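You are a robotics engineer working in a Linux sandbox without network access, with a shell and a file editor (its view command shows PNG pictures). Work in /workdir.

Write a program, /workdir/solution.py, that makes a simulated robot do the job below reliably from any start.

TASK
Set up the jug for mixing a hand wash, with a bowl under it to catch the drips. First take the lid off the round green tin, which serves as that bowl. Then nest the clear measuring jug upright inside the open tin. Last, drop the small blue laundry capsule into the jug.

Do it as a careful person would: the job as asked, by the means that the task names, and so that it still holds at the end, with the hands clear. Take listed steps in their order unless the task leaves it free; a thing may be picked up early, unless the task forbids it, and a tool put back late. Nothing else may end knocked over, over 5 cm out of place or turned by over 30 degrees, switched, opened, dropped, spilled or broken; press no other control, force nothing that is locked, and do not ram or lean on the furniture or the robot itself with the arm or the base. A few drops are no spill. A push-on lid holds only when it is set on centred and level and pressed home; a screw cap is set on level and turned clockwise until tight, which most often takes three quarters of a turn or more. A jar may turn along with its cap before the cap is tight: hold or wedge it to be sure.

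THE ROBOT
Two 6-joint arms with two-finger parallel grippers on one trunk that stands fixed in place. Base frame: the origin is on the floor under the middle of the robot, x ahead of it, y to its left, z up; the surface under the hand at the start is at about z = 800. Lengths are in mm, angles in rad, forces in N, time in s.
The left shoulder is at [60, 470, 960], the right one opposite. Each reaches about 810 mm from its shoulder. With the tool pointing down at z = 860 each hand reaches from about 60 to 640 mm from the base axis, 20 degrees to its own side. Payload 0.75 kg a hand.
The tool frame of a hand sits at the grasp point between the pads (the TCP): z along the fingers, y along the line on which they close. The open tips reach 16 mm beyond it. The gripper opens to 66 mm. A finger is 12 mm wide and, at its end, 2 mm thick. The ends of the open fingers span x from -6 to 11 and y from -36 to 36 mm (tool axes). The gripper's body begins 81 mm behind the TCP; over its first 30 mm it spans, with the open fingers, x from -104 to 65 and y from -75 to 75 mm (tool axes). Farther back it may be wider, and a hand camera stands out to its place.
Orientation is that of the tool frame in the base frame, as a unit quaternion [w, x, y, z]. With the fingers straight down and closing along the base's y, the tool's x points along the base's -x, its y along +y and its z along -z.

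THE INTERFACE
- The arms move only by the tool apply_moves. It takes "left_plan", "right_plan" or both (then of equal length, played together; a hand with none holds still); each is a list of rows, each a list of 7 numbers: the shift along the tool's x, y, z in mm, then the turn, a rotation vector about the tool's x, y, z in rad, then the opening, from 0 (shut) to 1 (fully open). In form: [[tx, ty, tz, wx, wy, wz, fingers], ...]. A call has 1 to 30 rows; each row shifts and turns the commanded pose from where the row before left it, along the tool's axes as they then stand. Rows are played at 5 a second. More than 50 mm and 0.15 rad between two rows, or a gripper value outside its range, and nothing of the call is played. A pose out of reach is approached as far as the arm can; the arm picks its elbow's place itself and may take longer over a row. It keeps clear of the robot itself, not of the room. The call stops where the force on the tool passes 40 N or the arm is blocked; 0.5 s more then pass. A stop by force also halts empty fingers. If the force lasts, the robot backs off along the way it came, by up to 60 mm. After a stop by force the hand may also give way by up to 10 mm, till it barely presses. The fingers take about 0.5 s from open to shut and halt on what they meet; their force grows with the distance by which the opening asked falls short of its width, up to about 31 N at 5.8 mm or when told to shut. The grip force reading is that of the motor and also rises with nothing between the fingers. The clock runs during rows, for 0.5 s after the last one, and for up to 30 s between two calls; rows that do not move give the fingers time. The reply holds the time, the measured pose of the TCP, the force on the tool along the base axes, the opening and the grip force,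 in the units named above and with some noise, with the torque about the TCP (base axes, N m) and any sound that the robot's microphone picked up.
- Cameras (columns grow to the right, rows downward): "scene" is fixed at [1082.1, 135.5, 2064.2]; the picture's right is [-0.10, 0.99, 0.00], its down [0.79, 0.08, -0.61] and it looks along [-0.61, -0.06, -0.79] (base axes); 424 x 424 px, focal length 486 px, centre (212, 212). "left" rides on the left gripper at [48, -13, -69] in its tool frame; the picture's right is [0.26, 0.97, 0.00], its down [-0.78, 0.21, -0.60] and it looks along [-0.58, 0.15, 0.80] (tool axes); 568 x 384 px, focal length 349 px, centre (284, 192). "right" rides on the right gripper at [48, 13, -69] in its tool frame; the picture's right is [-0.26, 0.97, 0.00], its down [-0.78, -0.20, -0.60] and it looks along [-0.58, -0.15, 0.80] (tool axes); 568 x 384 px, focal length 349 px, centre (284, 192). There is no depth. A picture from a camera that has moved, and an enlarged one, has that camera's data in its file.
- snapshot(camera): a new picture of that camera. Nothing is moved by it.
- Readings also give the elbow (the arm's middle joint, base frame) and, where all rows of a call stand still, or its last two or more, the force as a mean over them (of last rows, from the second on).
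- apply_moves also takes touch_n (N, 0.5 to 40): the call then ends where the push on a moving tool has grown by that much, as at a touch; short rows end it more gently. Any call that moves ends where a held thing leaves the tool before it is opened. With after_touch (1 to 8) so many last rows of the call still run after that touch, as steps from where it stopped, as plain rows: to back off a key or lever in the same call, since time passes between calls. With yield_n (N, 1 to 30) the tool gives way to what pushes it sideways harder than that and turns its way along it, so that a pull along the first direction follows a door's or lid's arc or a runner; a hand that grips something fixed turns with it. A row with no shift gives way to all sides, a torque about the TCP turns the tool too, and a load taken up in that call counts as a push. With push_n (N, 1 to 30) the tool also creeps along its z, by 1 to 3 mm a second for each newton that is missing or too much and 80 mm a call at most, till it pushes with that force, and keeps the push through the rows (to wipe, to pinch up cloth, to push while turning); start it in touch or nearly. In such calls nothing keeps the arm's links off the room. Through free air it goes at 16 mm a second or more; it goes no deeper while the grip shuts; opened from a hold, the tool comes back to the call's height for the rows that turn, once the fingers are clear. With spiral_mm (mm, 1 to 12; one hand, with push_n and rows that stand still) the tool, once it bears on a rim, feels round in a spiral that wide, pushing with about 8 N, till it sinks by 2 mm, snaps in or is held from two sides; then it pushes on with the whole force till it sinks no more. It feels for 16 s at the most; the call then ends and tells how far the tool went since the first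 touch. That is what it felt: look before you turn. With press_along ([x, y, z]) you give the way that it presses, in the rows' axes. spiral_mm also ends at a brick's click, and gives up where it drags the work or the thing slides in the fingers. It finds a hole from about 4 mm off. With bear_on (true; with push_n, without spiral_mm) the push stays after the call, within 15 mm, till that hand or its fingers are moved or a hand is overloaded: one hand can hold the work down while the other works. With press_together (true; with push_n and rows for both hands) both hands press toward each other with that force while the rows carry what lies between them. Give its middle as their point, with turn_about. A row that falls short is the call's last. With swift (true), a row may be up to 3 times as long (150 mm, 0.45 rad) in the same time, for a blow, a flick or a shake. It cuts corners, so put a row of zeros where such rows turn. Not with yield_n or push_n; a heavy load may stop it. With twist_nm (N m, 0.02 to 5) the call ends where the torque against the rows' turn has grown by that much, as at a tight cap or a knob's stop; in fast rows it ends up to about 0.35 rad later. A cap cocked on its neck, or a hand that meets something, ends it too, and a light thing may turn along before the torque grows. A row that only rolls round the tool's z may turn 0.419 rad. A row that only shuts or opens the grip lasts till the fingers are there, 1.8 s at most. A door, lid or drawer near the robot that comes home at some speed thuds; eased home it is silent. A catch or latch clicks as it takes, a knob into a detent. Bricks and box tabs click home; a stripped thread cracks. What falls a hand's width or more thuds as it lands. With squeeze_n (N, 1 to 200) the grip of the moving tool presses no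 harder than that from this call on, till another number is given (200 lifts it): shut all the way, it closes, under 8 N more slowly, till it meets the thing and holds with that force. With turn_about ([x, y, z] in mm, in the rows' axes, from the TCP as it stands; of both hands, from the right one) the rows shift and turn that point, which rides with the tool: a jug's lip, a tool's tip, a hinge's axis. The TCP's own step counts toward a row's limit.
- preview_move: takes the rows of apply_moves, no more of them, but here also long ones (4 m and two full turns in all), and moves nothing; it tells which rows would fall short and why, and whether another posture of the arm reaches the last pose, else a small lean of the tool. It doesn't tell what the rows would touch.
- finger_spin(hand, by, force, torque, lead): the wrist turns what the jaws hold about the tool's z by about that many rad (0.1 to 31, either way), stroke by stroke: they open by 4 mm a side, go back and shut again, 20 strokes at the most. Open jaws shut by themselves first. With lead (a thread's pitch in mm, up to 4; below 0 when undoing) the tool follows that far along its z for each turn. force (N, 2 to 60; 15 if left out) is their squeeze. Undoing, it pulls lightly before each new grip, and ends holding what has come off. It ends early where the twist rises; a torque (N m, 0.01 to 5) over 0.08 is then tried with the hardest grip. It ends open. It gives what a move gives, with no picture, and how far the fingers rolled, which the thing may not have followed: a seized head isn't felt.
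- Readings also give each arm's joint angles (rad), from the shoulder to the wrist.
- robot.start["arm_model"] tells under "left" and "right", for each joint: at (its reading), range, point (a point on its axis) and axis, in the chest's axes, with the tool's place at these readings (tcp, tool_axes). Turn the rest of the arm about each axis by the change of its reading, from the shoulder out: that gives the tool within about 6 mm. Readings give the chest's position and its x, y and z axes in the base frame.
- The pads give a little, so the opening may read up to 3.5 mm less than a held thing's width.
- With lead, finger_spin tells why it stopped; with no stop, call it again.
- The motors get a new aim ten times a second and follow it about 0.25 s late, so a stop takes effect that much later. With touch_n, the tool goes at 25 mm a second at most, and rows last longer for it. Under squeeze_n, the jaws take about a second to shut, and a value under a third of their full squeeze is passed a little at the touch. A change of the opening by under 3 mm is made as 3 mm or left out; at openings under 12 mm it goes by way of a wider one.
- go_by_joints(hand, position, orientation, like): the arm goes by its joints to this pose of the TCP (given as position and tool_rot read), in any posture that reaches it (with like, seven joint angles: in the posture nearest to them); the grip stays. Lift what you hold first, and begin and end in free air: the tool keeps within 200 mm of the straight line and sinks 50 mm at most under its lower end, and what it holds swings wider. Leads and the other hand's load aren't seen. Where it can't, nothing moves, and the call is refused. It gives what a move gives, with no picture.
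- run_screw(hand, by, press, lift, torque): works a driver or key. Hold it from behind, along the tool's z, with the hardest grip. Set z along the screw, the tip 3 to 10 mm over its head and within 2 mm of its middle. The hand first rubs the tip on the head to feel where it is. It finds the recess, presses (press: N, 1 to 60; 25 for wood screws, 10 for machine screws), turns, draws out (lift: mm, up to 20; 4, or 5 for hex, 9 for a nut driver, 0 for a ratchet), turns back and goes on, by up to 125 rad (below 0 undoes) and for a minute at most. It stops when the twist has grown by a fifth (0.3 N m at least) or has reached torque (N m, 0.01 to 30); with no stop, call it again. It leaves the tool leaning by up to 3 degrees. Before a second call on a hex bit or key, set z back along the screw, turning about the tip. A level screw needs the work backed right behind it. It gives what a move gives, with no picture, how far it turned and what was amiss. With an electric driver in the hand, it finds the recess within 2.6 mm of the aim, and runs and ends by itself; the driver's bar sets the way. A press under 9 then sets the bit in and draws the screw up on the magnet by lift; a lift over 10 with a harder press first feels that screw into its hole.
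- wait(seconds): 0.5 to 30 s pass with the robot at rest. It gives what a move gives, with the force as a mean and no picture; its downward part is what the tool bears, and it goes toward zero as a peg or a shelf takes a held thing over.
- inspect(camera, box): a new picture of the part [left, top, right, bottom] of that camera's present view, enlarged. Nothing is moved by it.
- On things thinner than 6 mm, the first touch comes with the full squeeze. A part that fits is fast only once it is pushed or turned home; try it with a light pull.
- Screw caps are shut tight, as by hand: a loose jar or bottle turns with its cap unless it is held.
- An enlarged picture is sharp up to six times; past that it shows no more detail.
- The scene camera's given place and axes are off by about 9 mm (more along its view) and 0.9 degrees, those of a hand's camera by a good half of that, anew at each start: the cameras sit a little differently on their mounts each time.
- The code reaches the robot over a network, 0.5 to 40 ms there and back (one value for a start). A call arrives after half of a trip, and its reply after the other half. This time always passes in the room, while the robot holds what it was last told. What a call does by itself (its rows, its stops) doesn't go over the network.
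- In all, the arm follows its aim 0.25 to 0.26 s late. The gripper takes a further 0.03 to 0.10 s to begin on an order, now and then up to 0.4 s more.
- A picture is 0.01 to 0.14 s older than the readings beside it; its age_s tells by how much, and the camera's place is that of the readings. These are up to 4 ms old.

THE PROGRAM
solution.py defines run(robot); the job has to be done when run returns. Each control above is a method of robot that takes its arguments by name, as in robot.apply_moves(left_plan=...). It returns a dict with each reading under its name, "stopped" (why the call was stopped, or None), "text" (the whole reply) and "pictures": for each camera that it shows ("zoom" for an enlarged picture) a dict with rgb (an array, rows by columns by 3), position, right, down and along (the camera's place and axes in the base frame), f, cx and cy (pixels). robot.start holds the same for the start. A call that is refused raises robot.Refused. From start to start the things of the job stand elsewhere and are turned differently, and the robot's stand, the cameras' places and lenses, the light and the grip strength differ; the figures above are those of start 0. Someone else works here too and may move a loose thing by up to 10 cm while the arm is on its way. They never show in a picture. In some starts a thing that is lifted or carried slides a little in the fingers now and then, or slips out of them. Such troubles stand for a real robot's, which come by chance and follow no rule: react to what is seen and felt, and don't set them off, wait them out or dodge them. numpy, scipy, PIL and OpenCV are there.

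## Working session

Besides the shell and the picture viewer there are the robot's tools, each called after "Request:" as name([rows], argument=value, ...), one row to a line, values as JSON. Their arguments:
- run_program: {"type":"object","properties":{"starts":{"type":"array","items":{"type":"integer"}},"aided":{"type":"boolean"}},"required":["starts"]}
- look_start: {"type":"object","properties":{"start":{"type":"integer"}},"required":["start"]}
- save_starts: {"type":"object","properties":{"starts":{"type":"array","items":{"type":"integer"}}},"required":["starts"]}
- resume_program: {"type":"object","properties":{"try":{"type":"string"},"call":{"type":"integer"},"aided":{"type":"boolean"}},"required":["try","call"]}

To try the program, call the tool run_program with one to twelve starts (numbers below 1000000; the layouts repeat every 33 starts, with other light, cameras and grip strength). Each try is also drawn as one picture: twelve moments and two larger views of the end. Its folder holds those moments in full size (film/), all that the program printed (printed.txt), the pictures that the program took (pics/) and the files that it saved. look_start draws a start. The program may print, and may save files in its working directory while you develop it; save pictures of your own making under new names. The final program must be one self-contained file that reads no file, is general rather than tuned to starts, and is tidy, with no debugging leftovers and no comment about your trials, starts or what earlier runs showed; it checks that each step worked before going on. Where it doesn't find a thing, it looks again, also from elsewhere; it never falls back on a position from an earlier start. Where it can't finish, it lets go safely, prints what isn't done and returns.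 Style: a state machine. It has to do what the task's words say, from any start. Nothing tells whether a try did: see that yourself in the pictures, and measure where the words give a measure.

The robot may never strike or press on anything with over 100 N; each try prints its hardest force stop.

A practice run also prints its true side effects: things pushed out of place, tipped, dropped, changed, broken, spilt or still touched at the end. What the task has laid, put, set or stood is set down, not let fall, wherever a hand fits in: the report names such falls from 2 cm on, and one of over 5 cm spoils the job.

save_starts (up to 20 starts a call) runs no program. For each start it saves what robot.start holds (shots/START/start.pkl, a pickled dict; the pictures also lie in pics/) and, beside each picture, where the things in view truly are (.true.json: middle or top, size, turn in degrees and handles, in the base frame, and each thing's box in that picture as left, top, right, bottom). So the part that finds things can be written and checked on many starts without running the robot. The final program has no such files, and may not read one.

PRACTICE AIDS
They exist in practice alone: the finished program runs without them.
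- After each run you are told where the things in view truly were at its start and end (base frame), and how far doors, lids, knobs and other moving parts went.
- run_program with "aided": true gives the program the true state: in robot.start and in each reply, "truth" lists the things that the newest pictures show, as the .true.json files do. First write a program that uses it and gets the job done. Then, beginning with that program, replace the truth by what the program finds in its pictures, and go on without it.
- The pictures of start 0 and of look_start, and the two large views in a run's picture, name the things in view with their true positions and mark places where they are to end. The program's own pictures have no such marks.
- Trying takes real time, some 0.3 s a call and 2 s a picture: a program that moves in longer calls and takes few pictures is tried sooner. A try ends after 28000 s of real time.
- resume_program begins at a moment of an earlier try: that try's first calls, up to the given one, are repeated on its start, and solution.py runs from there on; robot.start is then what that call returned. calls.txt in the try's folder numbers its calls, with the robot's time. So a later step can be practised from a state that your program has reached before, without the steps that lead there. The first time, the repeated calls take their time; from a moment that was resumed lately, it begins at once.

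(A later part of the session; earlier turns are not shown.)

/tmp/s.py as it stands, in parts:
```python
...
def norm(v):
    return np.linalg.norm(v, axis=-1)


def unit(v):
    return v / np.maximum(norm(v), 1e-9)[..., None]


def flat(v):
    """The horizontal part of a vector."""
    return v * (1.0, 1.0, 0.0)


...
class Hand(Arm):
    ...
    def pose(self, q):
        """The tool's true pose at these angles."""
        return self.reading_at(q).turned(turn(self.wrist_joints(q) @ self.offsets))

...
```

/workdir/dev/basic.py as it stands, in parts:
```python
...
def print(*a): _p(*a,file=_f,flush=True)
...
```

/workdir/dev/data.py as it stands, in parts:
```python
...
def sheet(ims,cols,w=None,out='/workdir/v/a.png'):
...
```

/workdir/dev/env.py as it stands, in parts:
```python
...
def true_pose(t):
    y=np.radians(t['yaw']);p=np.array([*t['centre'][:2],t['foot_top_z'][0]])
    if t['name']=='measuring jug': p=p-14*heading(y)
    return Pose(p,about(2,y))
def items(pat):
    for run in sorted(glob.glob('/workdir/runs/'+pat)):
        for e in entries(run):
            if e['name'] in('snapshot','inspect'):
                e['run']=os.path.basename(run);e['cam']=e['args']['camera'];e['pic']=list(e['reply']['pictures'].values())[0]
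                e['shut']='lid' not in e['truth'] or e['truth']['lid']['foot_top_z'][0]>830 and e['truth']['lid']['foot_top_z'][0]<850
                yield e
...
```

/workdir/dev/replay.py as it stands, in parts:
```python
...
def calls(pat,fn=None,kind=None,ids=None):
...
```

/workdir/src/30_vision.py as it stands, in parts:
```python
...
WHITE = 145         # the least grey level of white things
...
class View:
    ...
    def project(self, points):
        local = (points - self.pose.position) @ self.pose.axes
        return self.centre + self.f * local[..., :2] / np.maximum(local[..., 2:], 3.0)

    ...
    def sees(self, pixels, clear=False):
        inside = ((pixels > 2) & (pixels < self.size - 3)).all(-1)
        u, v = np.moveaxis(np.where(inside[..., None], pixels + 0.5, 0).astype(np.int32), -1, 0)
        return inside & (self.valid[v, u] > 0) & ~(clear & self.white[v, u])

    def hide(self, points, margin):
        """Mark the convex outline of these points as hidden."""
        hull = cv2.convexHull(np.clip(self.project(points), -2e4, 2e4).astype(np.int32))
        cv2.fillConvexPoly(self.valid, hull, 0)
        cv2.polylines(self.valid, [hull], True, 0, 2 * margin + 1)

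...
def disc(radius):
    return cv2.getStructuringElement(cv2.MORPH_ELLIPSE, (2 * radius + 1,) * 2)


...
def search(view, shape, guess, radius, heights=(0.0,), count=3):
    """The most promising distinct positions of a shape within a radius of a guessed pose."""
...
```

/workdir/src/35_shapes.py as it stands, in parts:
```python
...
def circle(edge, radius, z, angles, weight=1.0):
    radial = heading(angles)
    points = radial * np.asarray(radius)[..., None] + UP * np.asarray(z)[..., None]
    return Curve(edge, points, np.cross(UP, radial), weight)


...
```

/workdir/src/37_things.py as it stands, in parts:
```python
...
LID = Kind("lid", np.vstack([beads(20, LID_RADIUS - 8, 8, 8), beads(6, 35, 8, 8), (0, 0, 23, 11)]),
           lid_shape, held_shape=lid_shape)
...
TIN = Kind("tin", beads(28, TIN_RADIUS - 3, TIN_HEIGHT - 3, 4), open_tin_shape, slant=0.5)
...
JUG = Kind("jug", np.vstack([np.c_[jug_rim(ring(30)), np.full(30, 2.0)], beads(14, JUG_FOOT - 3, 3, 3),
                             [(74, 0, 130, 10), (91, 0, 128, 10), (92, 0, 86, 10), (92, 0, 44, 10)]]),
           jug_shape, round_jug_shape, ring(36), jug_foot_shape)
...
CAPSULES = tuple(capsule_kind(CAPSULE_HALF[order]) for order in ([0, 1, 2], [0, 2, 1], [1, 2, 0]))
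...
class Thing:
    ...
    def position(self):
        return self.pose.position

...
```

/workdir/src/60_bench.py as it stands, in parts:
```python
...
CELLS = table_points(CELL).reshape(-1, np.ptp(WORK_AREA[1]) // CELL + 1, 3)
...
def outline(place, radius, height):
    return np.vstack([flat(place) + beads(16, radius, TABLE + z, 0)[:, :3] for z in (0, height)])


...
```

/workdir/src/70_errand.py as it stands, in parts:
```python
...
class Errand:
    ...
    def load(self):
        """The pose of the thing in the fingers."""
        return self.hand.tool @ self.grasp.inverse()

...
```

```bash
cd /workdir && cp bak/v6.py solution.py; grep -E "SPOTS|PLAN|STATE|PRINT" runs/036_start346/out.txt | cut -c1-900; ls runs/036_start346/dbg/*.png runs/036_start346/dbg/state*
```

```text
0 STATE PREPARE t=0
10 STATE SURVEY t=12
20 STATE OPEN_TIN t=38
20 SPOTS lid front 308.83092855015184 [(420, -330, np.float64(-4.9), 0), (380, -330, np.float64(-4.7), 0), (400, -360, np.float64(-4.6), 0), (420, -390, np.float64(-4.5), 0), (380, -390, np.float64(-4.4), 0), (400, -420, np.float64(-4.2), 0), (440, -420, np.float64(-4.2), 0), (420, -450, np.float64(-4.1), 0), (460, -450, np.float64(-4.1), 0), (380, -450, np.float64(-4.1), 0), (500, -460, np.float64(-4.0), 0), (640, -400, np.float64(-3.9), 0), (440, -480, np.float64(-3.9), 0), (400, -480, np.float64(-3.9), 0), (550, -460, np.float64(-3.9), 0), (620, -430, np.float64(-3.9), 0), (440, -360, np.float64(-3.9), 0), (480, -490, np.float64(-3.9), 0), (590, -450, np.float64(-3.9), 0), (680, -390, np.float64(-3.8), 0), (520, -490, np.float64(-3.8), 0), (420, -510, np.float64(-3.8), 0), (380, -510, np.float64(-3.8), 0), (660, -430, np.float64(-3.8), 0), (570, -490, np.float64(-3.7), 0), (460, -520,
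23 SPOTS lid front 308.83092855015184 [(420, -330, np.float64(-5.2), 1), (380, -330, np.float64(-5.2), 1), (400, -360, np.float64(-5.0), 1), (430, -380, np.float64(-4.8), 1), (380, -390, np.float64(-4.8), 0), (410, -410, np.float64(-4.7), 0), (380, -430, np.float64(-4.5), 0), (420, -450, np.float64(-4.4), 0), (450, -350, np.float64(-4.2), 1), (450, -310, np.float64(-4.2), 1), (380, -470, np.float64(-4.2), 0), (430, -490, np.float64(-4.1), 0), (450, -520, np.float64(-3.9), 0), (380, -510, np.float64(-3.9), 0), (480, -540, np.float64(-3.8), 0), (410, -530, np.float64(-3.7), 0), (520, -550, np.float64(-3.7), 0), (560, -550, np.float64(-3.6), 0), (380, -550, np.float64(-3.6), 0), (450, -560, np.float64(-3.6), 0), (600, -540, np.float64(-3.5), 0), (490, -580, np.float64(-3.5), 0), (410, -570, np.float64(-3.5), 0), (540, -580, np.float64(-3.5), 0), (380, -590, np.float64(-3.4), 0), (640, -530,
23 PLAN put_aside lid right cost 0.0 lean -0.14 az 142 goal [ 420. -330.  800.] q [ 0.8  0.8  1.1 -0.1  1.3 -1.6] offs [-1.3 -1.8 -3.6]
54 STATE SURVEY t=85
63 STATE NEST_JUG t=110
63 SPOTS jug front 308.83092855015184 [(360, 220, np.float64(-5.6), 0), (380, 250, np.float64(-5.5), 0), (390, 200, np.float64(-5.5), 0), (410, 230, np.float64(-5.4), 0), (350, 270, np.float64(-5.4), 0), (430, 190, np.float64(-5.4), 0), (450, 220, np.float64(-5.3), 0), (410, 270, np.float64(-5.3), 0), (380, 290, np.float64(-5.3), 0), (450, 260, np.float64(-5.2), 0), (350, 310, np.float64(-5.2), 0), (410, 310, np.float64(-5.2), 0), (380, 330, np.float64(-5.2), 0), (350, 350, np.float64(-5.1), 0), (450, 300, np.float64(-5.1), 0), (410, 350, np.float64(-5.1), 0), (380, 370, np.float64(-5.1), 0), (440, 150, np.float64(-5.0), 0), (480, 280, np.float64(-5.0), 0), (410, 390, np.float64(-5.0), 0), (450, 340, np.float64(-5.0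), 0), (350, 390, np.float64(-5.0), 0), (480, 320, np.float64(-5.0), 0), (450, 380, np.float64(-4.9), 0), (380, 410, np.float64(-4.9), 0), (480, 360, np.float64(-4.9), 0), (43
63 SPOTS jug front 308.83092855015184 [(360, 220, np.float64(-5.6), 0), (380, 250, np.float64(-5.5), 0), (390, 200, np.float64(-5.5), 0), (410, 230, np.float64(-5.4), 0), (350, 270, np.float64(-5.4), 0), (430, 190, np.float64(-5.4), 0), (450, 220, np.float64(-5.3), 0), (410, 270, np.float64(-5.3), 0), (380, 290, np.float64(-5.3), 0), (450, 260, np.float64(-5.2), 0), (350, 310, np.float64(-5.2), 0), (410, 310, np.float64(-5.2), 0), (380, 330, np.float64(-5.2), 0), (350, 350, np.float64(-5.1), 0), (450, 300, np.float64(-5.1), 0), (410, 350, np.float64(-5.1), 0), (380, 370, np.float64(-5.1), 0), (440, 150, np.float64(-5.0), 0), (480, 280, np.float64(-5.0), 0), (410, 390, np.float64(-5.0), 0), (450, 340, np.float64(-5.0), 0), (350, 390, np.float64(-5.0), 0), (480, 320, np.float64(-5.0), 0), (450, 380, np.float64(-4.9), 0), (380, 410, np.float64(-4.9), 0), (480, 360, np.float64(-4.9), 0), (43
63 SPOTS jug front 308.83092855015184 [(360, 220, np.float64(-5.6), 0), (380, 250, np.float64(-5.5), 0), (390, 200, np.float64(-5.5), 0), (410, 230, np.float64(-5.4), 0), (350, 270, np.float64(-5.4), 0), (430, 190, np.float64(-5.4), 0), (450, 220, np.float64(-5.3), 0), (410, 270, np.float64(-5.3), 0), (380, 290, np.float64(-5.3), 0), (450, 260, np.float64(-5.2), 0), (350, 310, np.float64(-5.2), 0), (410, 310, np.float64(-5.2), 0), (380, 330, np.float64(-5.2), 0), (350, 350, np.float64(-5.1), 0), (450, 300, np.float64(-5.1), 0), (410, 350, np.float64(-5.1), 0), (380, 370, np.float64(-5.1), 0), (440, 150, np.float64(-5.0), 0), (480, 280, np.float64(-5.0), 0), (410, 390, np.float64(-5.0), 0), (450, 340, np.float64(-5.0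), 0), (350, 390, np.float64(-5.0), 0), (480, 320, np.float64(-5.0), 0), (450, 380, np.float64(-4.9), 0), (380, 410, np.float64(-4.9), 0), (480, 360, np.float64(-4.9), 0), (43
63 SPOTS jug front 308.83092855015184 [(360, 220, np.float64(-5.6), 0), (380, 250, np.float64(-5.5), 0), (390, 200, np.float64(-5.5), 0), (410, 230, np.float64(-5.4), 0), (350, 270, np.float64(-5.4), 0), (430, 190, np.float64(-5.4), 0), (450, 220, np.float64(-5.3), 0), (410, 270, np.float64(-5.3), 0), (380, 290, np.float64(-5.3), 0), (450, 260, np.float64(-5.2), 0), (350, 310, np.float64(-5.2), 0), (410, 310, np.float64(-5.2), 0), (380, 330, np.float64(-5.2), 0), (350, 350, np.float64(-5.1), 0), (450, 300, np.float64(-5.1), 0), (410, 350, np.float64(-5.1), 0), (380, 370, np.float64(-5.1), 0), (440, 150, np.float64(-5.0), 0), (480, 280, np.float64(-5.0), 0), (410, 390, np.float64(-5.0), 0), (450, 340, np.float64(-5.0), 0), (350, 390, np.float64(-5.0), 0), (480, 320, np.float64(-5.0), 0), (450, 380, np.float64(-4.9), 0), (380, 410, np.float64(-4.9), 0), (480, 360, np.float64(-4.9), 0), (43
63 PRINT NEST_JUG: the jug is out of reach
63 STATE RECOVER t=110
63 STATE SURVEY t=110
73 STATE NEST_JUG t=165
73 SPOTS jug front 308.83092855015184 [(360, 230, np.float64(-5.6), 0), (380, 200, np.float64(-5.5), 0), (400, 230, np.float64(-5.5), 0), (380, 260, np.float64(-5.5), 0), (420, 200, np.float64(-5.4), 0), (350, 180, np.float64(-5.4), 0), (350, 280, np.float64(-5.4), 0), (440, 230, np.float64(-5.3), 0), (420, 260, np.float64(-5.3), 0), (400, 290, np.float64(-5.3), 0), (370, 310, np.float64(-5.2), 0), (460, 260, np.float64(-5.2), 0), (440, 290, np.float64(-5.1), 0), (350, 340, np.float64(-5.1), 0), (400, 330, np.float64(-5.1), 0), (450, 180, np.float64(-5.1), 0), (380, 360, np.float64(-5.1), 0), (420, 360, np.float64(-5.0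), 0), (440, 330, np.float64(-5.0), 0), (400, 390, np.float64(-5.0), 0), (350, 380, np.float64(-5.0), 0), (480, 290, np.float64(-5.0), 0), (440, 390, np.float64(-4.9), 0), (460, 360, np.float64(-4.9), 0), (370, 410, np.float64(-4.9), 0), (480, 330, np.float64(-4.9), 0), (42
73 SPOTS jug front 308.83092855015184 [(360, 230, np.float64(-5.6), 0), (380, 200, np.float64(-5.5), 0), (400, 230, np.float64(-5.5), 0), (380, 260, np.float64(-5.5), 0), (420, 200, np.float64(-5.4), 0), (350, 180, np.float64(-5.4), 0), (350, 280, np.float64(-5.4), 0), (440, 230, np.float64(-5.3), 0), (420, 260, np.float64(-5.3), 0), (400, 290, np.float64(-5.3), 0), (370, 310, np.float64(-5.2), 0), (460, 260, np.float64(-5.2), 0), (440, 290, np.float64(-5.1), 0), (350, 340, np.float64(-5.1), 0), (400, 330, np.float64(-5.1), 0), (450, 180, np.float64(-5.1), 0), (380, 360, np.float64(-5.1), 0), (420, 360, np.float64(-5.0), 0), (440, 330, np.float64(-5.0), 0), (400, 390, np.float64(-5.0), 0), (350, 380, np.float64(-5.0), 0), (480, 290, np.float64(-5.0), 0), (440, 390, np.float64(-4.9), 0), (460, 360, np.float64(-4.9), 0), (370, 410, np.float64(-4.9), 0), (480, 330, np.float64(-4.9), 0), (42
73 SPOTS jug front 308.83092855015184 [(360, 230, np.float64(-5.6), 0), (380, 200, np.float64(-5.5), 0), (400, 230, np.float64(-5.5), 0), (380, 260, np.float64(-5.5), 0), (420, 200, np.float64(-5.4), 0), (350, 180, np.float64(-5.4), 0), (350, 280, np.float64(-5.4), 0), (440, 230, np.float64(-5.3), 0), (420, 260, np.float64(-5.3), 0), (400, 290, np.float64(-5.3), 0), (370, 310, np.float64(-5.2), 0), (460, 260, np.float64(-5.2), 0), (440, 290, np.float64(-5.1), 0), (350, 340, np.float64(-5.1), 0), (400, 330, np.float64(-5.1), 0), (450, 180, np.float64(-5.1), 0), (380, 360, np.float64(-5.1), 0), (420, 360, np.float64(-5.0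), 0), (440, 330, np.float64(-5.0), 0), (400, 390, np.float64(-5.0), 0), (350, 380, np.float64(-5.0), 0), (480, 290, np.float64(-5.0), 0), (440, 390, np.float64(-4.9), 0), (460, 360, np.float64(-4.9), 0), (370, 410, np.float64(-4.9), 0), (480, 330, np.float64(-4.9), 0), (42
73 SPOTS jug front 308.83092855015184 [(360, 230, np.float64(-5.6), 0), (380, 200, np.float64(-5.5), 0), (400, 230, np.float64(-5.5), 0), (380, 260, np.float64(-5.5), 0), (420, 200, np.float64(-5.4), 0), (350, 180, np.float64(-5.4), 0), (350, 280, np.float64(-5.4), 0), (440, 230, np.float64(-5.3), 0), (420, 260, np.float64(-5.3), 0), (400, 290, np.float64(-5.3), 0), (370, 310, np.float64(-5.2), 0), (460, 260, np.float64(-5.2), 0), (440, 290, np.float64(-5.1), 0), (350, 340, np.float64(-5.1), 0), (400, 330, np.float64(-5.1), 0), (450, 180, np.float64(-5.1), 0), (380, 360, np.float64(-5.1), 0), (420, 360, np.float64(-5.0), 0), (440, 330, np.float64(-5.0), 0), (400, 390, np.float64(-5.0), 0), (350, 380, np.float64(-5.0), 0), (480, 290, np.float64(-5.0), 0), (440, 390, np.float64(-4.9), 0), (460, 360, np.float64(-4.9), 0), (370, 410, np.float64(-4.9), 0), (480, 330, np.float64(-4.9), 0), (42
73 PRINT NEST_JUG: the jug is out of reach
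73 STATE RECOVER t=165
73 STATE SURVEY t=165
83 STATE NEST_JUG t=220
83 SPOTS jug front 308.83092855015184 [(360, 220, np.float64(-5.6), 0), (380, 250, np.float64(-5.5), 0), (390, 200, np.float64(-5.5), 0), (350, 270, np.float64(-5.4), 0), (410, 230, np.float64(-5.4), 0), (350, 180, np.float64(-5.4), 0), (430, 190, np.float64(-5.4), 0), (410, 270, np.float64(-5.3), 0), (380, 290, np.float64(-5.3), 0), (450, 220, np.float64(-5.3), 0), (350, 310, np.float64(-5.2), 0), (450, 260, np.float64(-5.2), 0), (410, 310, np.float64(-5.2), 0), (380, 330, np.float64(-5.2), 0), (350, 350, np.float64(-5.1), 0), (410, 350, np.float64(-5.1), 0), (450, 300, np.float64(-5.1), 0), (380, 370, np.float64(-5.1), 0), (410, 390, np.float64(-5.0), 0), (450, 340, np.float64(-5.0), 0), (350, 390, np.float64(-5.0), 0), (480, 280, np.float64(-5.0), 0), (380, 410, np.float64(-5.0), 0), (450, 380, np.float64(-4.9), 0), (480, 320, np.float64(-4.9), 0), (480, 360, np.float64(-4.9), 0), (43
83 SPOTS jug front 308.83092855015184 [(360, 220, np.float64(-5.6), 0), (380, 250, np.float64(-5.5), 0), (390, 200, np.float64(-5.5), 0), (350, 270, np.float64(-5.4), 0), (410, 230, np.float64(-5.4), 0), (350, 180, np.float64(-5.4), 0), (430, 190, np.float64(-5.4), 0), (410, 270, np.float64(-5.3), 0), (380, 290, np.float64(-5.3), 0), (450, 220, np.float64(-5.3), 0), (350, 310, np.float64(-5.2), 0), (450, 260, np.float64(-5.2), 0), (410, 310, np.float64(-5.2), 0), (380, 330, np.float64(-5.2), 0), (350, 350, np.float64(-5.1), 0), (410, 350, np.float64(-5.1), 0), (450, 300, np.float64(-5.1), 0), (380, 370, np.float64(-5.1), 0), (410, 390, np.float64(-5.0), 0), (450, 340, np.float64(-5.0), 0), (350, 390, np.float64(-5.0), 0), (480, 280, np.float64(-5.0), 0), (380, 410, np.float64(-5.0), 0), (450, 380, np.float64(-4.9), 0),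 (480, 320, np.float64(-4.9), 0), (480, 360, np.float64(-4.9), 0), (43
83 SPOTS jug front 308.83092855015184 [(360, 220, np.float64(-5.6), 0), (380, 250, np.float64(-5.5), 0), (390, 200, np.float64(-5.5), 0), (350, 270, np.float64(-5.4), 0), (410, 230, np.float64(-5.4), 0), (350, 180, np.float64(-5.4), 0), (430, 190, np.float64(-5.4), 0), (410, 270, np.float64(-5.3), 0), (380, 290, np.float64(-5.3), 0), (450, 220, np.float64(-5.3), 0), (350, 310, np.float64(-5.2), 0), (450, 260, np.float64(-5.2), 0), (410, 310, np.float64(-5.2), 0), (380, 330, np.float64(-5.2), 0), (350, 350, np.float64(-5.1), 0), (410, 350, np.float64(-5.1), 0), (450, 300, np.float64(-5.1), 0), (380, 370, np.float64(-5.1), 0), (410, 390, np.float64(-5.0), 0), (450, 340, np.float64(-5.0), 0), (350, 390, np.float64(-5.0), 0), (480, 280, np.float64(-5.0), 0), (380, 410, np.float64(-5.0), 0), (450, 380, np.float64(-4.9), 0), (480, 320, np.float64(-4.9), 0), (480, 360, np.float64(-4.9), 0), (43
83 SPOTS jug front 308.83092855015184 [(360, 220, np.float64(-5.6), 0), (380, 250, np.float64(-5.5), 0), (390, 200, np.float64(-5.5), 0), (350, 270, np.float64(-5.4), 0), (410, 230, np.float64(-5.4), 0), (350, 180, np.float64(-5.4), 0), (430, 190, np.float64(-5.4), 0), (410, 270, np.float64(-5.3), 0), (380, 290, np.float64(-5.3), 0), (450, 220, np.float64(-5.3), 0), (350, 310, np.float64(-5.2), 0), (450, 260, np.float64(-5.2), 0), (410, 310, np.float64(-5.2), 0), (380, 330, np.float64(-5.2), 0), (350, 350, np.float64(-5.1), 0), (410, 350, np.float64(-5.1), 0), (450, 300, np.float64(-5.1), 0), (380, 370, np.float64(-5.1), 0), (410, 390, np.float64(-5.0), 0), (450, 340, np.float64(-5.0), 0), (350, 390, np.float64(-5.0), 0), (480, 280, np.float64(-5.0), 0), (380, 410, np.float64(-5.0), 0), (450, 380, np.float64(-4.9), 0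), (480, 320, np.float64(-4.9), 0), (480, 360, np.float64(-4.9), 0), (43
83 PRINT NEST_JUG: the jug is out of reach
83 STATE RECOVER t=220
83 STATE SURVEY t=220
93 STATE NEST_JUG t=275
93 SPOTS jug front 308.83092855015184 [(360, 220, np.float64(-5.6), 0), (380, 250, np.float64(-5.5), 0), (390, 200, np.float64(-5.5), 0), (360, 180, np.float64(-5.5), 0), (350, 270, np.float64(-5.4), 0), (410, 230, np.float64(-5.4), 0), (420, 180, np.float64(-5.4), 0), (390, 160, np.float64(-5.4), 0), (440, 210, np.float64(-5.4), 0), (410, 270, np.float64(-5.3), 0), (380, 290, np.float64(-5.3), 0), (420, 140, np.float64(-5.3), 0), (360, 140, np.float64(-5.3), 0), (440, 250, np.float64(-5.3), 0), (390, 120, np.float64(-5.3), 0), (350, 310, np.float64(-5.2), 0), (410, 310, np.float64(-5.2), 0), (380, 330, np.float64(-5.2), 0), (440, 290, np.float64(-5.1), 0), (360, 100, np.float64(-5.1), 0), (470, 270, np.float64(-5.1), 0), (350, 350, np.float64(-5.1), 0), (410, 350, np.float64(-5.1), 0), (380, 370, np.float64(-5.1), 0), (440, 330, np.float64(-5.0), 0), (360, 60, np.float64(-5.0), 0), (410
95 SPOTS jug front 308.83092855015184 [(360, 220, np.float64(-5.6), 0), (380, 190, np.float64(-5.5), 0), (380, 250, np.float64(-5.5), 0), (400, 220, np.float64(-5.5), 0), (350, 170, np.float64(-5.5), 0), (400, 160, np.float64(-5.4), 0), (350, 270, np.float64(-5.4), 0), (420, 190, np.float64(-5.4), 0), (370, 140, np.float64(-5.4), 0), (390, 110, np.float64(-5.4), 0), (440, 220, np.float64(-5.4), 0), (420, 250, np.float64(-5.3), 0), (380, 290, np.float64(-5.3), 0), (350, 110, np.float64(-5.3), 0), (440, 160, np.float64(-5.3), 0), (370, 80, np.float64(-5.3), 0), (350, 310, np.float64(-5.2), 0), (460, 250, np.float64(-5.2), 0), (420, 290, np.float64(-5.2), 0), (400, 320, np.float64(-5.2), 0), (420, 130, np.float64(-5.2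), 0), (350, 50, np.float64(-5.1), 0), (370, 340, np.float64(-5.1), 0), (460, 290, np.float64(-5.1), 0), (400, 360, np.float64(-5.1), 0), (440, 320, np.float64(-5.1), 0), (350,
97 SPOTS jug front 308.83092855015184 [(360, 220, np.float64(-5.6), 0), (380, 190, np.float64(-5.5), 0), (380, 250, np.float64(-5.5), 0), (400, 220, np.float64(-5.5), 0), (350, 170, np.float64(-5.5), 0), (400, 160, np.float64(-5.4), 0), (350, 270, np.float64(-5.4), 0), (420, 190, np.float64(-5.4), 0), (370, 140, np.float64(-5.4), 0), (390, 110, np.float64(-5.4), 0), (440, 220, np.float64(-5.4), 0), (420, 250, np.float64(-5.3), 0), (380, 290, np.float64(-5.3), 0), (350, 110, np.float64(-5.3), 0), (440, 160, np.float64(-5.3), 0), (370, 80, np.float64(-5.3), 0), (350, 310, np.float64(-5.2), 0), (460, 250, np.float64(-5.2), 0), (420, 290, np.float64(-5.2), 0), (400, 320, np.float64(-5.2), 0), (420, 130, np.float64(-5.2), 0), (350, 50, np.float64(-5.1), 0), (370, 340, np.float64(-5.1), 0), (460, 290, np.float64(-5.1), 0), (400, 360, np.float64(-5.1), 0), (440, 320, np.float64(-5.1), 0), (350,
97 STATE RELAY t=304
97 PLAN put_aside jug left cost 0.8 lean -0.20 az -96 goal [350.  50. 800.] q [-0.6  0.1  2.  -0.2  0.9 -1.6] offs [ 0.7  1.5 -1. ]
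125 STATE SURVEY t=340
134 STATE NEST_JUG t=361
134 PLAN nest jug right cost 0.4 lean -0.43 az -66 goal [ 421.8 -134.5  804. ] q [1.  0.7 1.2 0.3 0.9 2.4] offs [-1.5 -0.9 -6.3]
166 STATE SURVEY t=401
172 STATE DROP_CAPSULE t=415
172 PLAN drop capsule left cost 5.6 lean -0.60 az -11 goal [ 422.3 -139.9  951.2] q [-0.8  1.1  0.9  0.3  0.6  2.7] offs [ 1.1  1.6 -0.2]
195 STATE SURVEY t=466
200 STATE WITHDRAW t=478
runs/036_start346/dbg/map020.png
runs/036_start346/dbg/map023.png
runs/036_start346/dbg/map063.png
runs/036_start346/dbg/map073.png
runs/036_start346/dbg/map083.png
runs/036_start346/dbg/map093.png
runs/036_start346/dbg/map095.png
runs/036_start346/dbg/map097.png
runs/036_start346/dbg/state020.pk
runs/036_start346/dbg/state023.pk
runs/036_start346/dbg/state063.pk
runs/036_start346/dbg/state073.pk
runs/036_start346/dbg/state083.pk
runs/036_start346/dbg/state093.pk
runs/036_start346/dbg/state095.pk
runs/036_start346/dbg/state097.pk
```

```bash
cd /workdir && ls runs/036_start346/pics | grep png | sed -n 22,40p; python3 - <<'EOF'
import cv2,glob,numpy as np
d='runs/036_start346/'
m=[cv2.imread(d+f'dbg/map{n:03d}.png') for n in (63,93)]
p=sorted(glob.glob(d+'pics/*.png'))
import re
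sel=[f for f in p if 66<=int(re.search(r'/(\d+)_[a-z]+\.png',f).group(1))<=80]
print(sel)
ims=[cv2.resize(cv2.imread(f),(640,432)) for f in sel[:4]]
top=np.hstack([cv2.resize(x,(640,265)) for x in m])
cv2.imwrite('v/a.png',np.vstack([top,np.hstack(ims[:2]),np.hstack(ims[2:4])]))
EOF
```

```text
078_left.png
082_right.png
084_right.png
088_left.png
091_left.png
095_right.png
097_right.png
101_left.png
103_left.png
107_right.png
109_right.png
113_left.png
115_left.png
118_left.png
120_left.png
124_left.png
126_left.png
128_left.png
130_left.png
['runs/036_start346/pics/069_right.png', 'runs/036_start346/pics/071_right.png', 'runs/036_start346/pics/075_left.png', 'runs/036_start346/pics/078_left.png']
```

View /workdir/v/a.png

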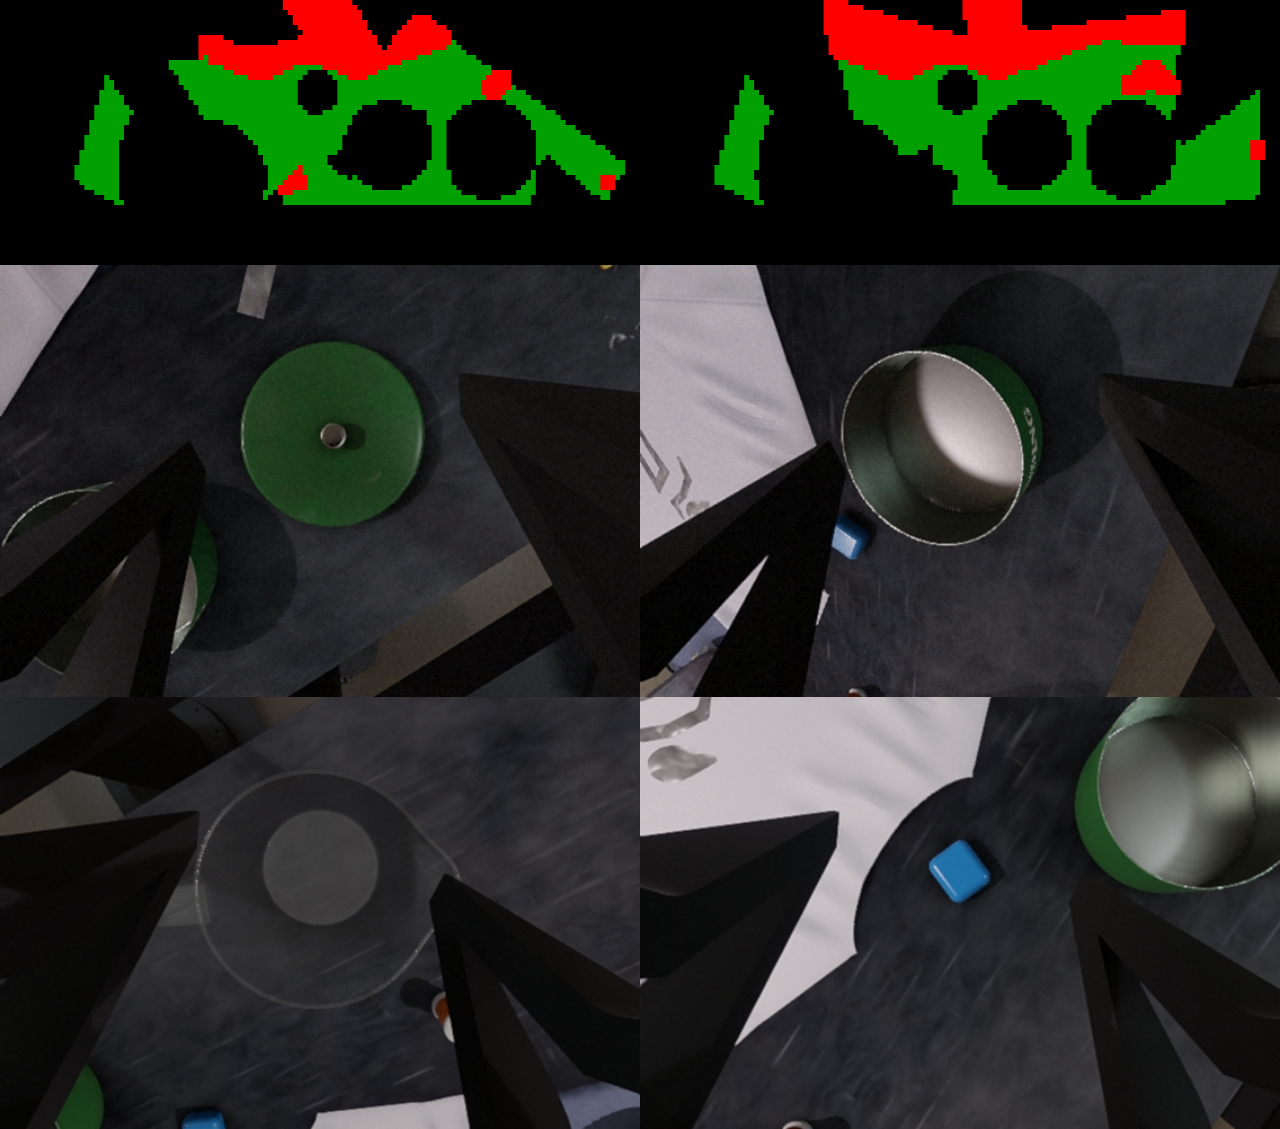

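```bash
cd /workdir && ls dev; cat dev/data.py; sed -n 1,110p src/30_vision.py
```

```text
__pycache__
basic.py
c_finger.py
calib.py
data.py
dbg.py
ed.py
env.py
held.py
inject.json
inject.py
lag.py
lag2.py
lag3.py
lag4.py
lg.sh
mont.py
pm.py
replay.py
sumr.py
t_collect.py
t_debug.py
t_drop.py
t_floor.py
t_held.py
t_held2.py
t_inject.py
t_job.py
t_nested.py
t_plan.py
t_route.py
t_scene.py
t_shape.py
t_slide.py
t_tin.py
t_tin2.py
t_tipped.py
t_view.py
wrap.py
x.py
y.py
import pickle,glob,numpy as np,cv2
def pics(run):
    """yield (n, cam, pic, state, truth dict, entry)"""
    for e in pickle.load(open(f'{run}/log.pkl','rb')):
        for k,p in e['reply'].get('pictures',{}).items():
            yield e['n'],e['args'].get('camera'),p,e['state'],{t['name']:t for t in e['reply'].get('truth',[])},e
def sheet(ims,cols,w=None,out='/workdir/v/a.png'):
    w=w or ims[0].shape[1]
    ims=[cv2.resize(i,(w,int(i.shape[0]*w/i.shape[1])),interpolation=cv2.INTER_AREA if w<=i.shape[1] else cv2.INTER_CUBIC) for i in ims]
    ims=[i if i.ndim==3 else np.dstack([i]*3) for i in ims]
    rows=[]
    for k in range(0,len(ims),cols):
        r=ims[k:k+cols];h=max(i.shape[0] for i in r);t=np.zeros((h,w*cols,3),np.uint8)
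        for j,i in enumerate(r): t[:i.shape[0],j*w:j*w+w]=i
        rows.append(t)
    cv2.imwrite(out,np.vstack(rows)[...,::-1])
def lab(im,t,g=0.75):
    im=(255*(im/255.)**g).astype(np.uint8);cv2.putText(im,str(t),(3,18),0,0.6,(255,255,0),2);return im
def entries(run):
    f=open(f'{run}/log.pk','rb')
    while True:
        try: e=pickle.load(f)
        except EOFError: return
        for p in e['reply']['pictures'].values(): p['rgb']=cv2.imdecode(p['rgb'],1)
        yield e


# ---------------------------------------------------------------- pictures

@dataclass(frozen=True)
class Edge:
    """A kind of outline: its colour channel, its profile and a contrast that counts as strong."""
    channel: str
    profile: str        # "fall" or "rise" from the inside outward, "ridge", or "any" of these
    contrast: float
    clear: bool = False     # of clear plastic, which does not show against white


GREEN_INSIDE = Edge("green", "fall", 0.10)
GREEN_OUTSIDE = Edge("green", "rise", 0.10)
BLUE_INSIDE = Edge("blue", "fall", 0.15)
DARK_INSIDE = Edge("light", "rise", 0.15)
THIN_LINE = Edge("light", "ridge", 0.05)
METAL_RIM = Edge("light", "any", 0.15)
CLEAR_RIM = Edge("light", "ridge", 0.05, clear=True)
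FAINT_RIM = Edge("light", "any", 0.08, clear=True)
HAZE_INSIDE = Edge("light", "fall", 0.06, clear=True)
WHITE = 145         # the least grey level of white things
ORIENTATIONS = 16
BATCH = 1500        # positions that are scored at a time


class View:
    """A picture with its camera's pose; valid marks the pixels that no arm hides."""

    def __init__(self, picture, pose=None):
        self.rgb = picture["rgb"]
        self.pose = pose or given_pose(picture)
        self.f = picture["f"]
        self.centre = np.array([picture["cx"], picture["cy"]]) - 0.5
        self.size = np.array(self.rgb.shape[1::-1])
        self.valid = np.ones(self.rgb.shape[:2], np.uint8)
        r, g, b = cv2.split(cv2.GaussianBlur(self.rgb.astype(np.float32), (0, 0), 0.7))
        blue = np.min([g - r, 2.5 * (g - r) - 0.8 * (b - r), 0.7 * (b - r) + b - g], 0).clip(0) / (g + 20)
        self.channels = {"light": np.log((r + g + b) / 3 + 30),
                         "green": np.maximum(g - np.maximum(r, b), 0) / (g + 20),
                         "blue": cv2.morphologyEx(blue, cv2.MORPH_CLOSE, disc(7))}
        self.white = cv2.morphologyEx((r + g + b) / 3, cv2.MORPH_OPEN, disc(7)) > WHITE

    def project(self, points):
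        local = (points - self.pose.position) @ self.pose.axes
        return self.centre + self.f * local[..., :2] / np.maximum(local[..., 2:], 3.0)

    def scale(self, point):
        """Pixels per millimetre at a point."""
        return self.f / max((point - self.pose.position) @ self.pose.axes[:, 2], 30.0)

    def sees(self, pixels, clear=False):
        inside = ((pixels > 2) & (pixels < self.size - 3)).all(-1)
        u, v = np.moveaxis(np.where(inside[..., None], pixels + 0.5, 0).astype(np.int32), -1, 0)
        return inside & (self.valid[v, u] > 0) & ~(clear & self.white[v, u])

    def hide(self, points, margin):
        """Mark the convex outline of these points as hidden."""
        hull = cv2.convexHull(np.clip(self.project(points), -2e4, 2e4).astype(np.int32))
        cv2.fillConvexPoly(self.valid, hull, 0)
        cv2.polylines(self.valid, [hull], True, 0, 2 * margin + 1)

    def sample(self, channel, pixels):
        rows = pixels.reshape(len(pixels), -1, 2).astype(np.float32)
        return cv2.remap(self.channels[channel], rows, None, cv2.INTER_LINEAR,
                         borderMode=cv2.BORDER_REPLICATE).reshape(pixels.shape[:-1])

    @lru_cache(maxsize=10)
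    def edge_maps(self, edge, width, tolerance):
        """For each outward direction, how sharp (0 to 255) such an edge is within tolerance of each pixel."""
        u, v = np.meshgrid(*[np.arange(-width - 7, width + 8, dtype=np.float32)] * 2)
        maps = np.empty((ORIENTATIONS, *self.valid.shape), np.uint8)
        for i in range(ORIENTATIONS // 2):
            c, s, _ = heading(2 * np.pi * i / ORIENTATIONS)
            bands = []
            for shift in (-width, 0, width):
                kernel = np.exp(-(u * c + v * s - shift) ** 2 / 0.8 - (v * c - u * s) ** 2 / 12)
                bands.append(cv2.filter2D(self.channels[edge.channel], -1, kernel / kernel.sum()))
            for j, ordered in ((i, bands), (i + ORIENTATIONS // 2, bands[::-1])):
                maps[j] = cv2.dilate(255 * sharpness(edge_strength(edge, *ordered)), disc(tolerance))
        return maps


def disc(radius):
    return cv2.getStructuringElement(cv2.MORPH_ELLIPSE, (2 * radius + 1,) * 2)


def given_pose(picture):
    axes = np.stack([picture[name] for name in ("right", "down", "along")], -1)
    return Pose(np.array(picture["position"], float), Rotation.from_matrix(axes).as_matrix())


def edge_strength(edge, inner, middle, outer):
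    fall = inner - outer
    ridge = middle - (inner + outer) / 2
    if edge.profile == "ridge":
        strength = ridge - 0.3 * abs(fall)
    elif edge.profile == "any":
        strength = np.maximum(abs(fall), 2 * ridge + 0.5 * abs(fall))
    else:
        strength = fall if edge.profile == "fall" else -fall
    return np.maximum(strength, 0) / edge.contrast


def sharpness(strength):
    return strength ** 2 / (strength ** 2 + 0.5)


# ---------------------------------------------------------------- fitting shapes
```

```bash
cd /workdir; cmp solution.py bak/v6.py && echo clean; cat dev/t_floor.py; cat dev/replay.py; ls runs | cut -d_ -f1 | uniq -c | tr '\n' ' '; ls -d runs/*/dbg | wc -l
```

```text
clean
"""per-view floor labels: python3 t_floor.py run n0 n1"""
from env import *
import env
def views_of(run,n0,n1):
    V=[]
    for e in entries('/workdir/runs/'+run):
        if e['n']==0: r=env._R();r.start=e['reply'];b=Job(r).bench;H={h.side:h for h in b.hands};cal=set()
        if e['name']=='snapshot' and e['args']['camera']!='scene':
            c=e['args']['camera'];b.link.readings=e['state'];b.link.picture=lambda c:e['reply']['pictures'][c]
            if c not in cal: H[c].calibrate();cal.add(c)
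            elif n0<=e['n']<=n1: V.append((e['n'],H[c].look()))
        if e['n']>=n1: break
    T=e['truth'];K={'lid':LID,'mending tin':TIN,'measuring jug':JUG,'laundry capsule':CAPSULES[0]}
    b.things={k.name:Thing(k,true_pose(T[n])) for n,k in K.items() if n in T};b.front=min(b.things['tin'].position[0]-73,b.things['jug'].position[0]-49)
    if 'lid' in b.things and b.things['lid'].position[2]>830: b.things['lid']=Thing(SEATED_LID,b.things['lid'].pose)
    return b,V
def pic(b,t=''):
    x=b.floor_plan();im=cv2.resize(np.dstack([x[1]*255,x[0]*160,x[0]*0]).astype(np.uint8)[::-1,::-1],None,fx=3,fy=3,interpolation=0);cv2.putText(im,t,(2,150),0,.5,(255,255,255));im[-1]=im[:,-1]=128;return im
if __name__=='__main__':
    b,V=views_of(sys.argv[1],int(sys.argv[2]),int(sys.argv[3]));ims=[]
    for n,v in V: b.views=[v];ims.append(pic(b,str(n)))
    b.views=[v for n,v in V];ims.append(pic(b,'all'))
    while len(ims)%3: ims.append(ims[0]*0)
    cv2.imwrite('/workdir/v/a.png',np.vstack([np.hstack(ims[i:i+3]) for i in range(0,len(ims),3)])[...,::-1])
from env import *
KN={('lid',1):TIPPED_LID,('jug',1):TIPPED_JUG,('lid',0):LID,('lid',46):SEATED_LID,('tin',0):TIN,('jug',0):JUG,('capsule',0):CAPSULES[0]}
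def calls(pat,fn=None,kind=None,ids=None):
    for run in sorted(glob.glob('/workdir/runs/'+pat)):
        want={}
        for f in sorted(glob.glob(run+'/dbg/*.pk')):
            i=int(f[-6:-3]);n,name,vp,valid,args,vn=pickle.load(open(f,'rb'))
            if (fn and name!=fn) or (kind and args[0][1]!=kind) or (ids and i not in ids): continue
            a=[Thing(KN[z[1],int(z[2])],Pose(z[3],z[4])) if z[0]=='T' else KN[z[1],int(z[2])] if z[0]=='K' else Pose(z[1],z[2]) if z[0]=='P' else z[1] for z in args]
            want.setdefault(vn,[]).append((i,name,vp,valid,a))
        if not want: continue
        with open(run+'/log.pk','rb') as f:
            while want:
                e=pickle.load(f)
                for i,name,vp,valid,a in want.pop(e['n'],[]):
                    p=dict(list(e['reply']['pictures'].values())[0]);p['rgb']=cv2.imdecode(p['rgb'],1)
                    v=View(p,Pose(*vp));v.valid=cv2.imdecode(valid,0)
                    yield os.path.basename(run)+':%d'%i,v,globals()[name],a,e
def brief(s): return 'NO' if not s else f"{s.support:.2f}/{s.seen:.2f} {s.pose.position} t{np.degrees(s.pose.tilt):.1f} y{np.degrees(s.pose.yaw):.0f}"
      6 009       2 012       4 013       1 014       4 015      10 016       3 017      10 018      12 019      10 020      12 021      10 022      12 023      12 024      12 025      12 026       1 027      12 028      12 029       4 030       1 031       1 032       6 033      11 034      10 035       1 036 126
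```

```bash
cd /workdir/dev && cat > t_floor2.py <<'EOF'
from replay import *
K={'lid':LID,'mending tin':TIN,'measuring jug':JUG,'laundry capsule':CAPSULES[0]}
out=[];T={};cur=None
for pat in ['02[3-9]*','033*','036*']:
  for tag,v,f,a,e in calls(pat,'locate'):
    if tag.split(':')[0]!=cur: T={};cur=tag.split(':')[0]
    T=e.get('truth') or {}
    if v.pose.position[2]<1060 or not T: continue
    for n,k in K.items():
        if n in T and 'yaw' in T[n]:
            p=true_pose(T[n]).position
            v.hide(outline(p,k.radius+25,p[2]-800+k.height+(20 if k is TIN else 0)),2)
    px=v.project(CELLS);st=unit(v.pose.position-CELLS)[...,2]
    shown=v.sees(px)&(st>0.68)&(CELLS[...,0]>T['mending tin']['centre'][0]-(110 if '346' in tag else 73))
    if shown.sum()<100: continue
    colour=cv2.remap(cv2.GaussianBlur(v.rgb,(0,0),3).astype(np.float32),px.astype(np.float32),None,cv2.INTER_LINEAR)
    out.append((tag,colour.astype(np.float16),shown))
pickle.dump(out,open('/tmp/floor.pk','wb'));print(len(out),len({o[0].split(':')[0] for o in out}))
EOF
time python3 t_floor2.py
```

```text
Traceback (most recent call last):
  File "/workdir/dev/t_floor2.py", line 5, in <module>
    for tag,v,f,a,e in calls(pat,'locate'):
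                       ~~~~~^^^^^^^^^^^^^^
  File "/workdir/dev/replay.py", line 7, in calls
    i=int(f[-6:-3]);n,name,vp,valid,args,vn=pickle.load(open(f,'rb'))
                    ^^^^^^^^^^^^^^^^^^^^^^^
ValueError: not enough values to unpack (expected 6, got 5)

real	0m42.400s
user	0m37.214s
sys	0m4.048s
```

```bash
cd /workdir/dev && sed -i "s#run+'/dbg/\*.pk'#run+'/dbg/[0-9]*.pk'#" replay.py && time python3 t_floor2.py
cat > t_floor3.py <<'EOF'
from env import *
D=pickle.load(open('/tmp/floor.pk','rb'))
def old(colour,shown):
    light=np.log(colour.mean(-1)+30)
    return shown&((light>min(np.percentile(light[shown],35)+0.42,np.log(WHITE+50)))|(np.ptp(colour,axis=-1)>0.3*(colour.max(-1)+20)))
for tag,c,s in D:
    if '346' in tag and tag.startswith('036'):
        c=c.astype(np.float32);o=old(c,s);near=norm(flat(CELLS-(350,50,0)))<30
        if (o&near).any():
            l=np.log(c.mean(-1)+30);print(tag,(o&near).sum(),c[o&near].mean(0),'excess %.2f'%(l[o&near].max()-np.percentile(l[s],35)))
EOF
python3 t_floor3.py
```

```text
1846 56
036_start346:17 10 [54.8 53.1 57.7] excess 0.45
real	0m41.972s
user	0m38.571s
sys	0m3.727s
```

```bash
cd /workdir/dev && cat > t_floor3.py <<'EOF'
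from env import *
D=pickle.load(open('/tmp/floor.pk','rb'))
rows=[]
for k,(tag,c,s) in enumerate(D):
    c=c.astype(np.float32);l=np.log(c.mean(-1)+30);base=np.percentile(l[s],35)
    br=s&(l>min(base+0.42,np.log(WHITE+50)))
    step=l-cv2.erode(np.where(s,l,np.inf).astype(np.float32),disc(2))
    n,lb=cv2.connectedComponents(br.astype(np.uint8))
    for i in range(1,n):
        m=lb==i;p=CELLS[m].mean(0)
        rows.append((k,i,m.sum(),l[m].max()-base,step[m].max(),p[0],p[1],c[m].mean()))
R=np.array(rows);pickle.dump(R,open('/tmp/R.pk','wb'))
print(np.histogram2d(R[:,3],R[:,4],[[-1,.42,.5,.6,.7,.8,.9,1,3],[0,.05,.1,.15,.2,.25,.3,.4,.5,3]])[0].astype(int))
sel=R[(R[:,4]<0.3)&(R[:,3]<0.9)&(R[:,2]>=3)];print(len(sel))
sel=sel[np.argsort(sel[:,4])];sel=sel[np.linspace(0,len(sel)-1,min(40,len(sel))).astype(int)]
ims=[]
for k,i,n,ex,st,x,y,_ in sel:
    tag,c,s=D[int(k)];im=(255*(c.astype(np.float32)/255)**.6).astype(np.uint8)*s[...,None].astype(np.uint8)
    im=np.ascontiguousarray(cv2.resize(im,None,fx=3,fy=3,interpolation=0));cv2.circle(im,(int((y+640)*.3)+1,int((x-190)*.3)+1),14,(255,0,0))
    im=np.ascontiguousarray(im[::-1,::-1]);cv2.putText(im,f'{tag[9:]} e{ex:.2f} s{st:.2f}',(2,150),0,.5,(255,255,0));im[-1]=im[:,-1]=128;ims.append(im)
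sheet(ims,4)
EOF
python3 t_floor3.py
```

```text
[[  10    3   33   35    6    3    0    0   91]
 [  15   37   73   46   54   55   47   14   95]
 [   0    1    4    5   26   30   75   28  168]
 [   0    1    0    0    3    0   39   23  268]
 [   0    0    0    0    0    0    0    3  437]
 [   0    0    0    0    0    0    0    0  308]
 [   1    0    0    0    0    0    0    0  225]
 [   7   11    4    7    2    1    0    5 1915]]
140
```

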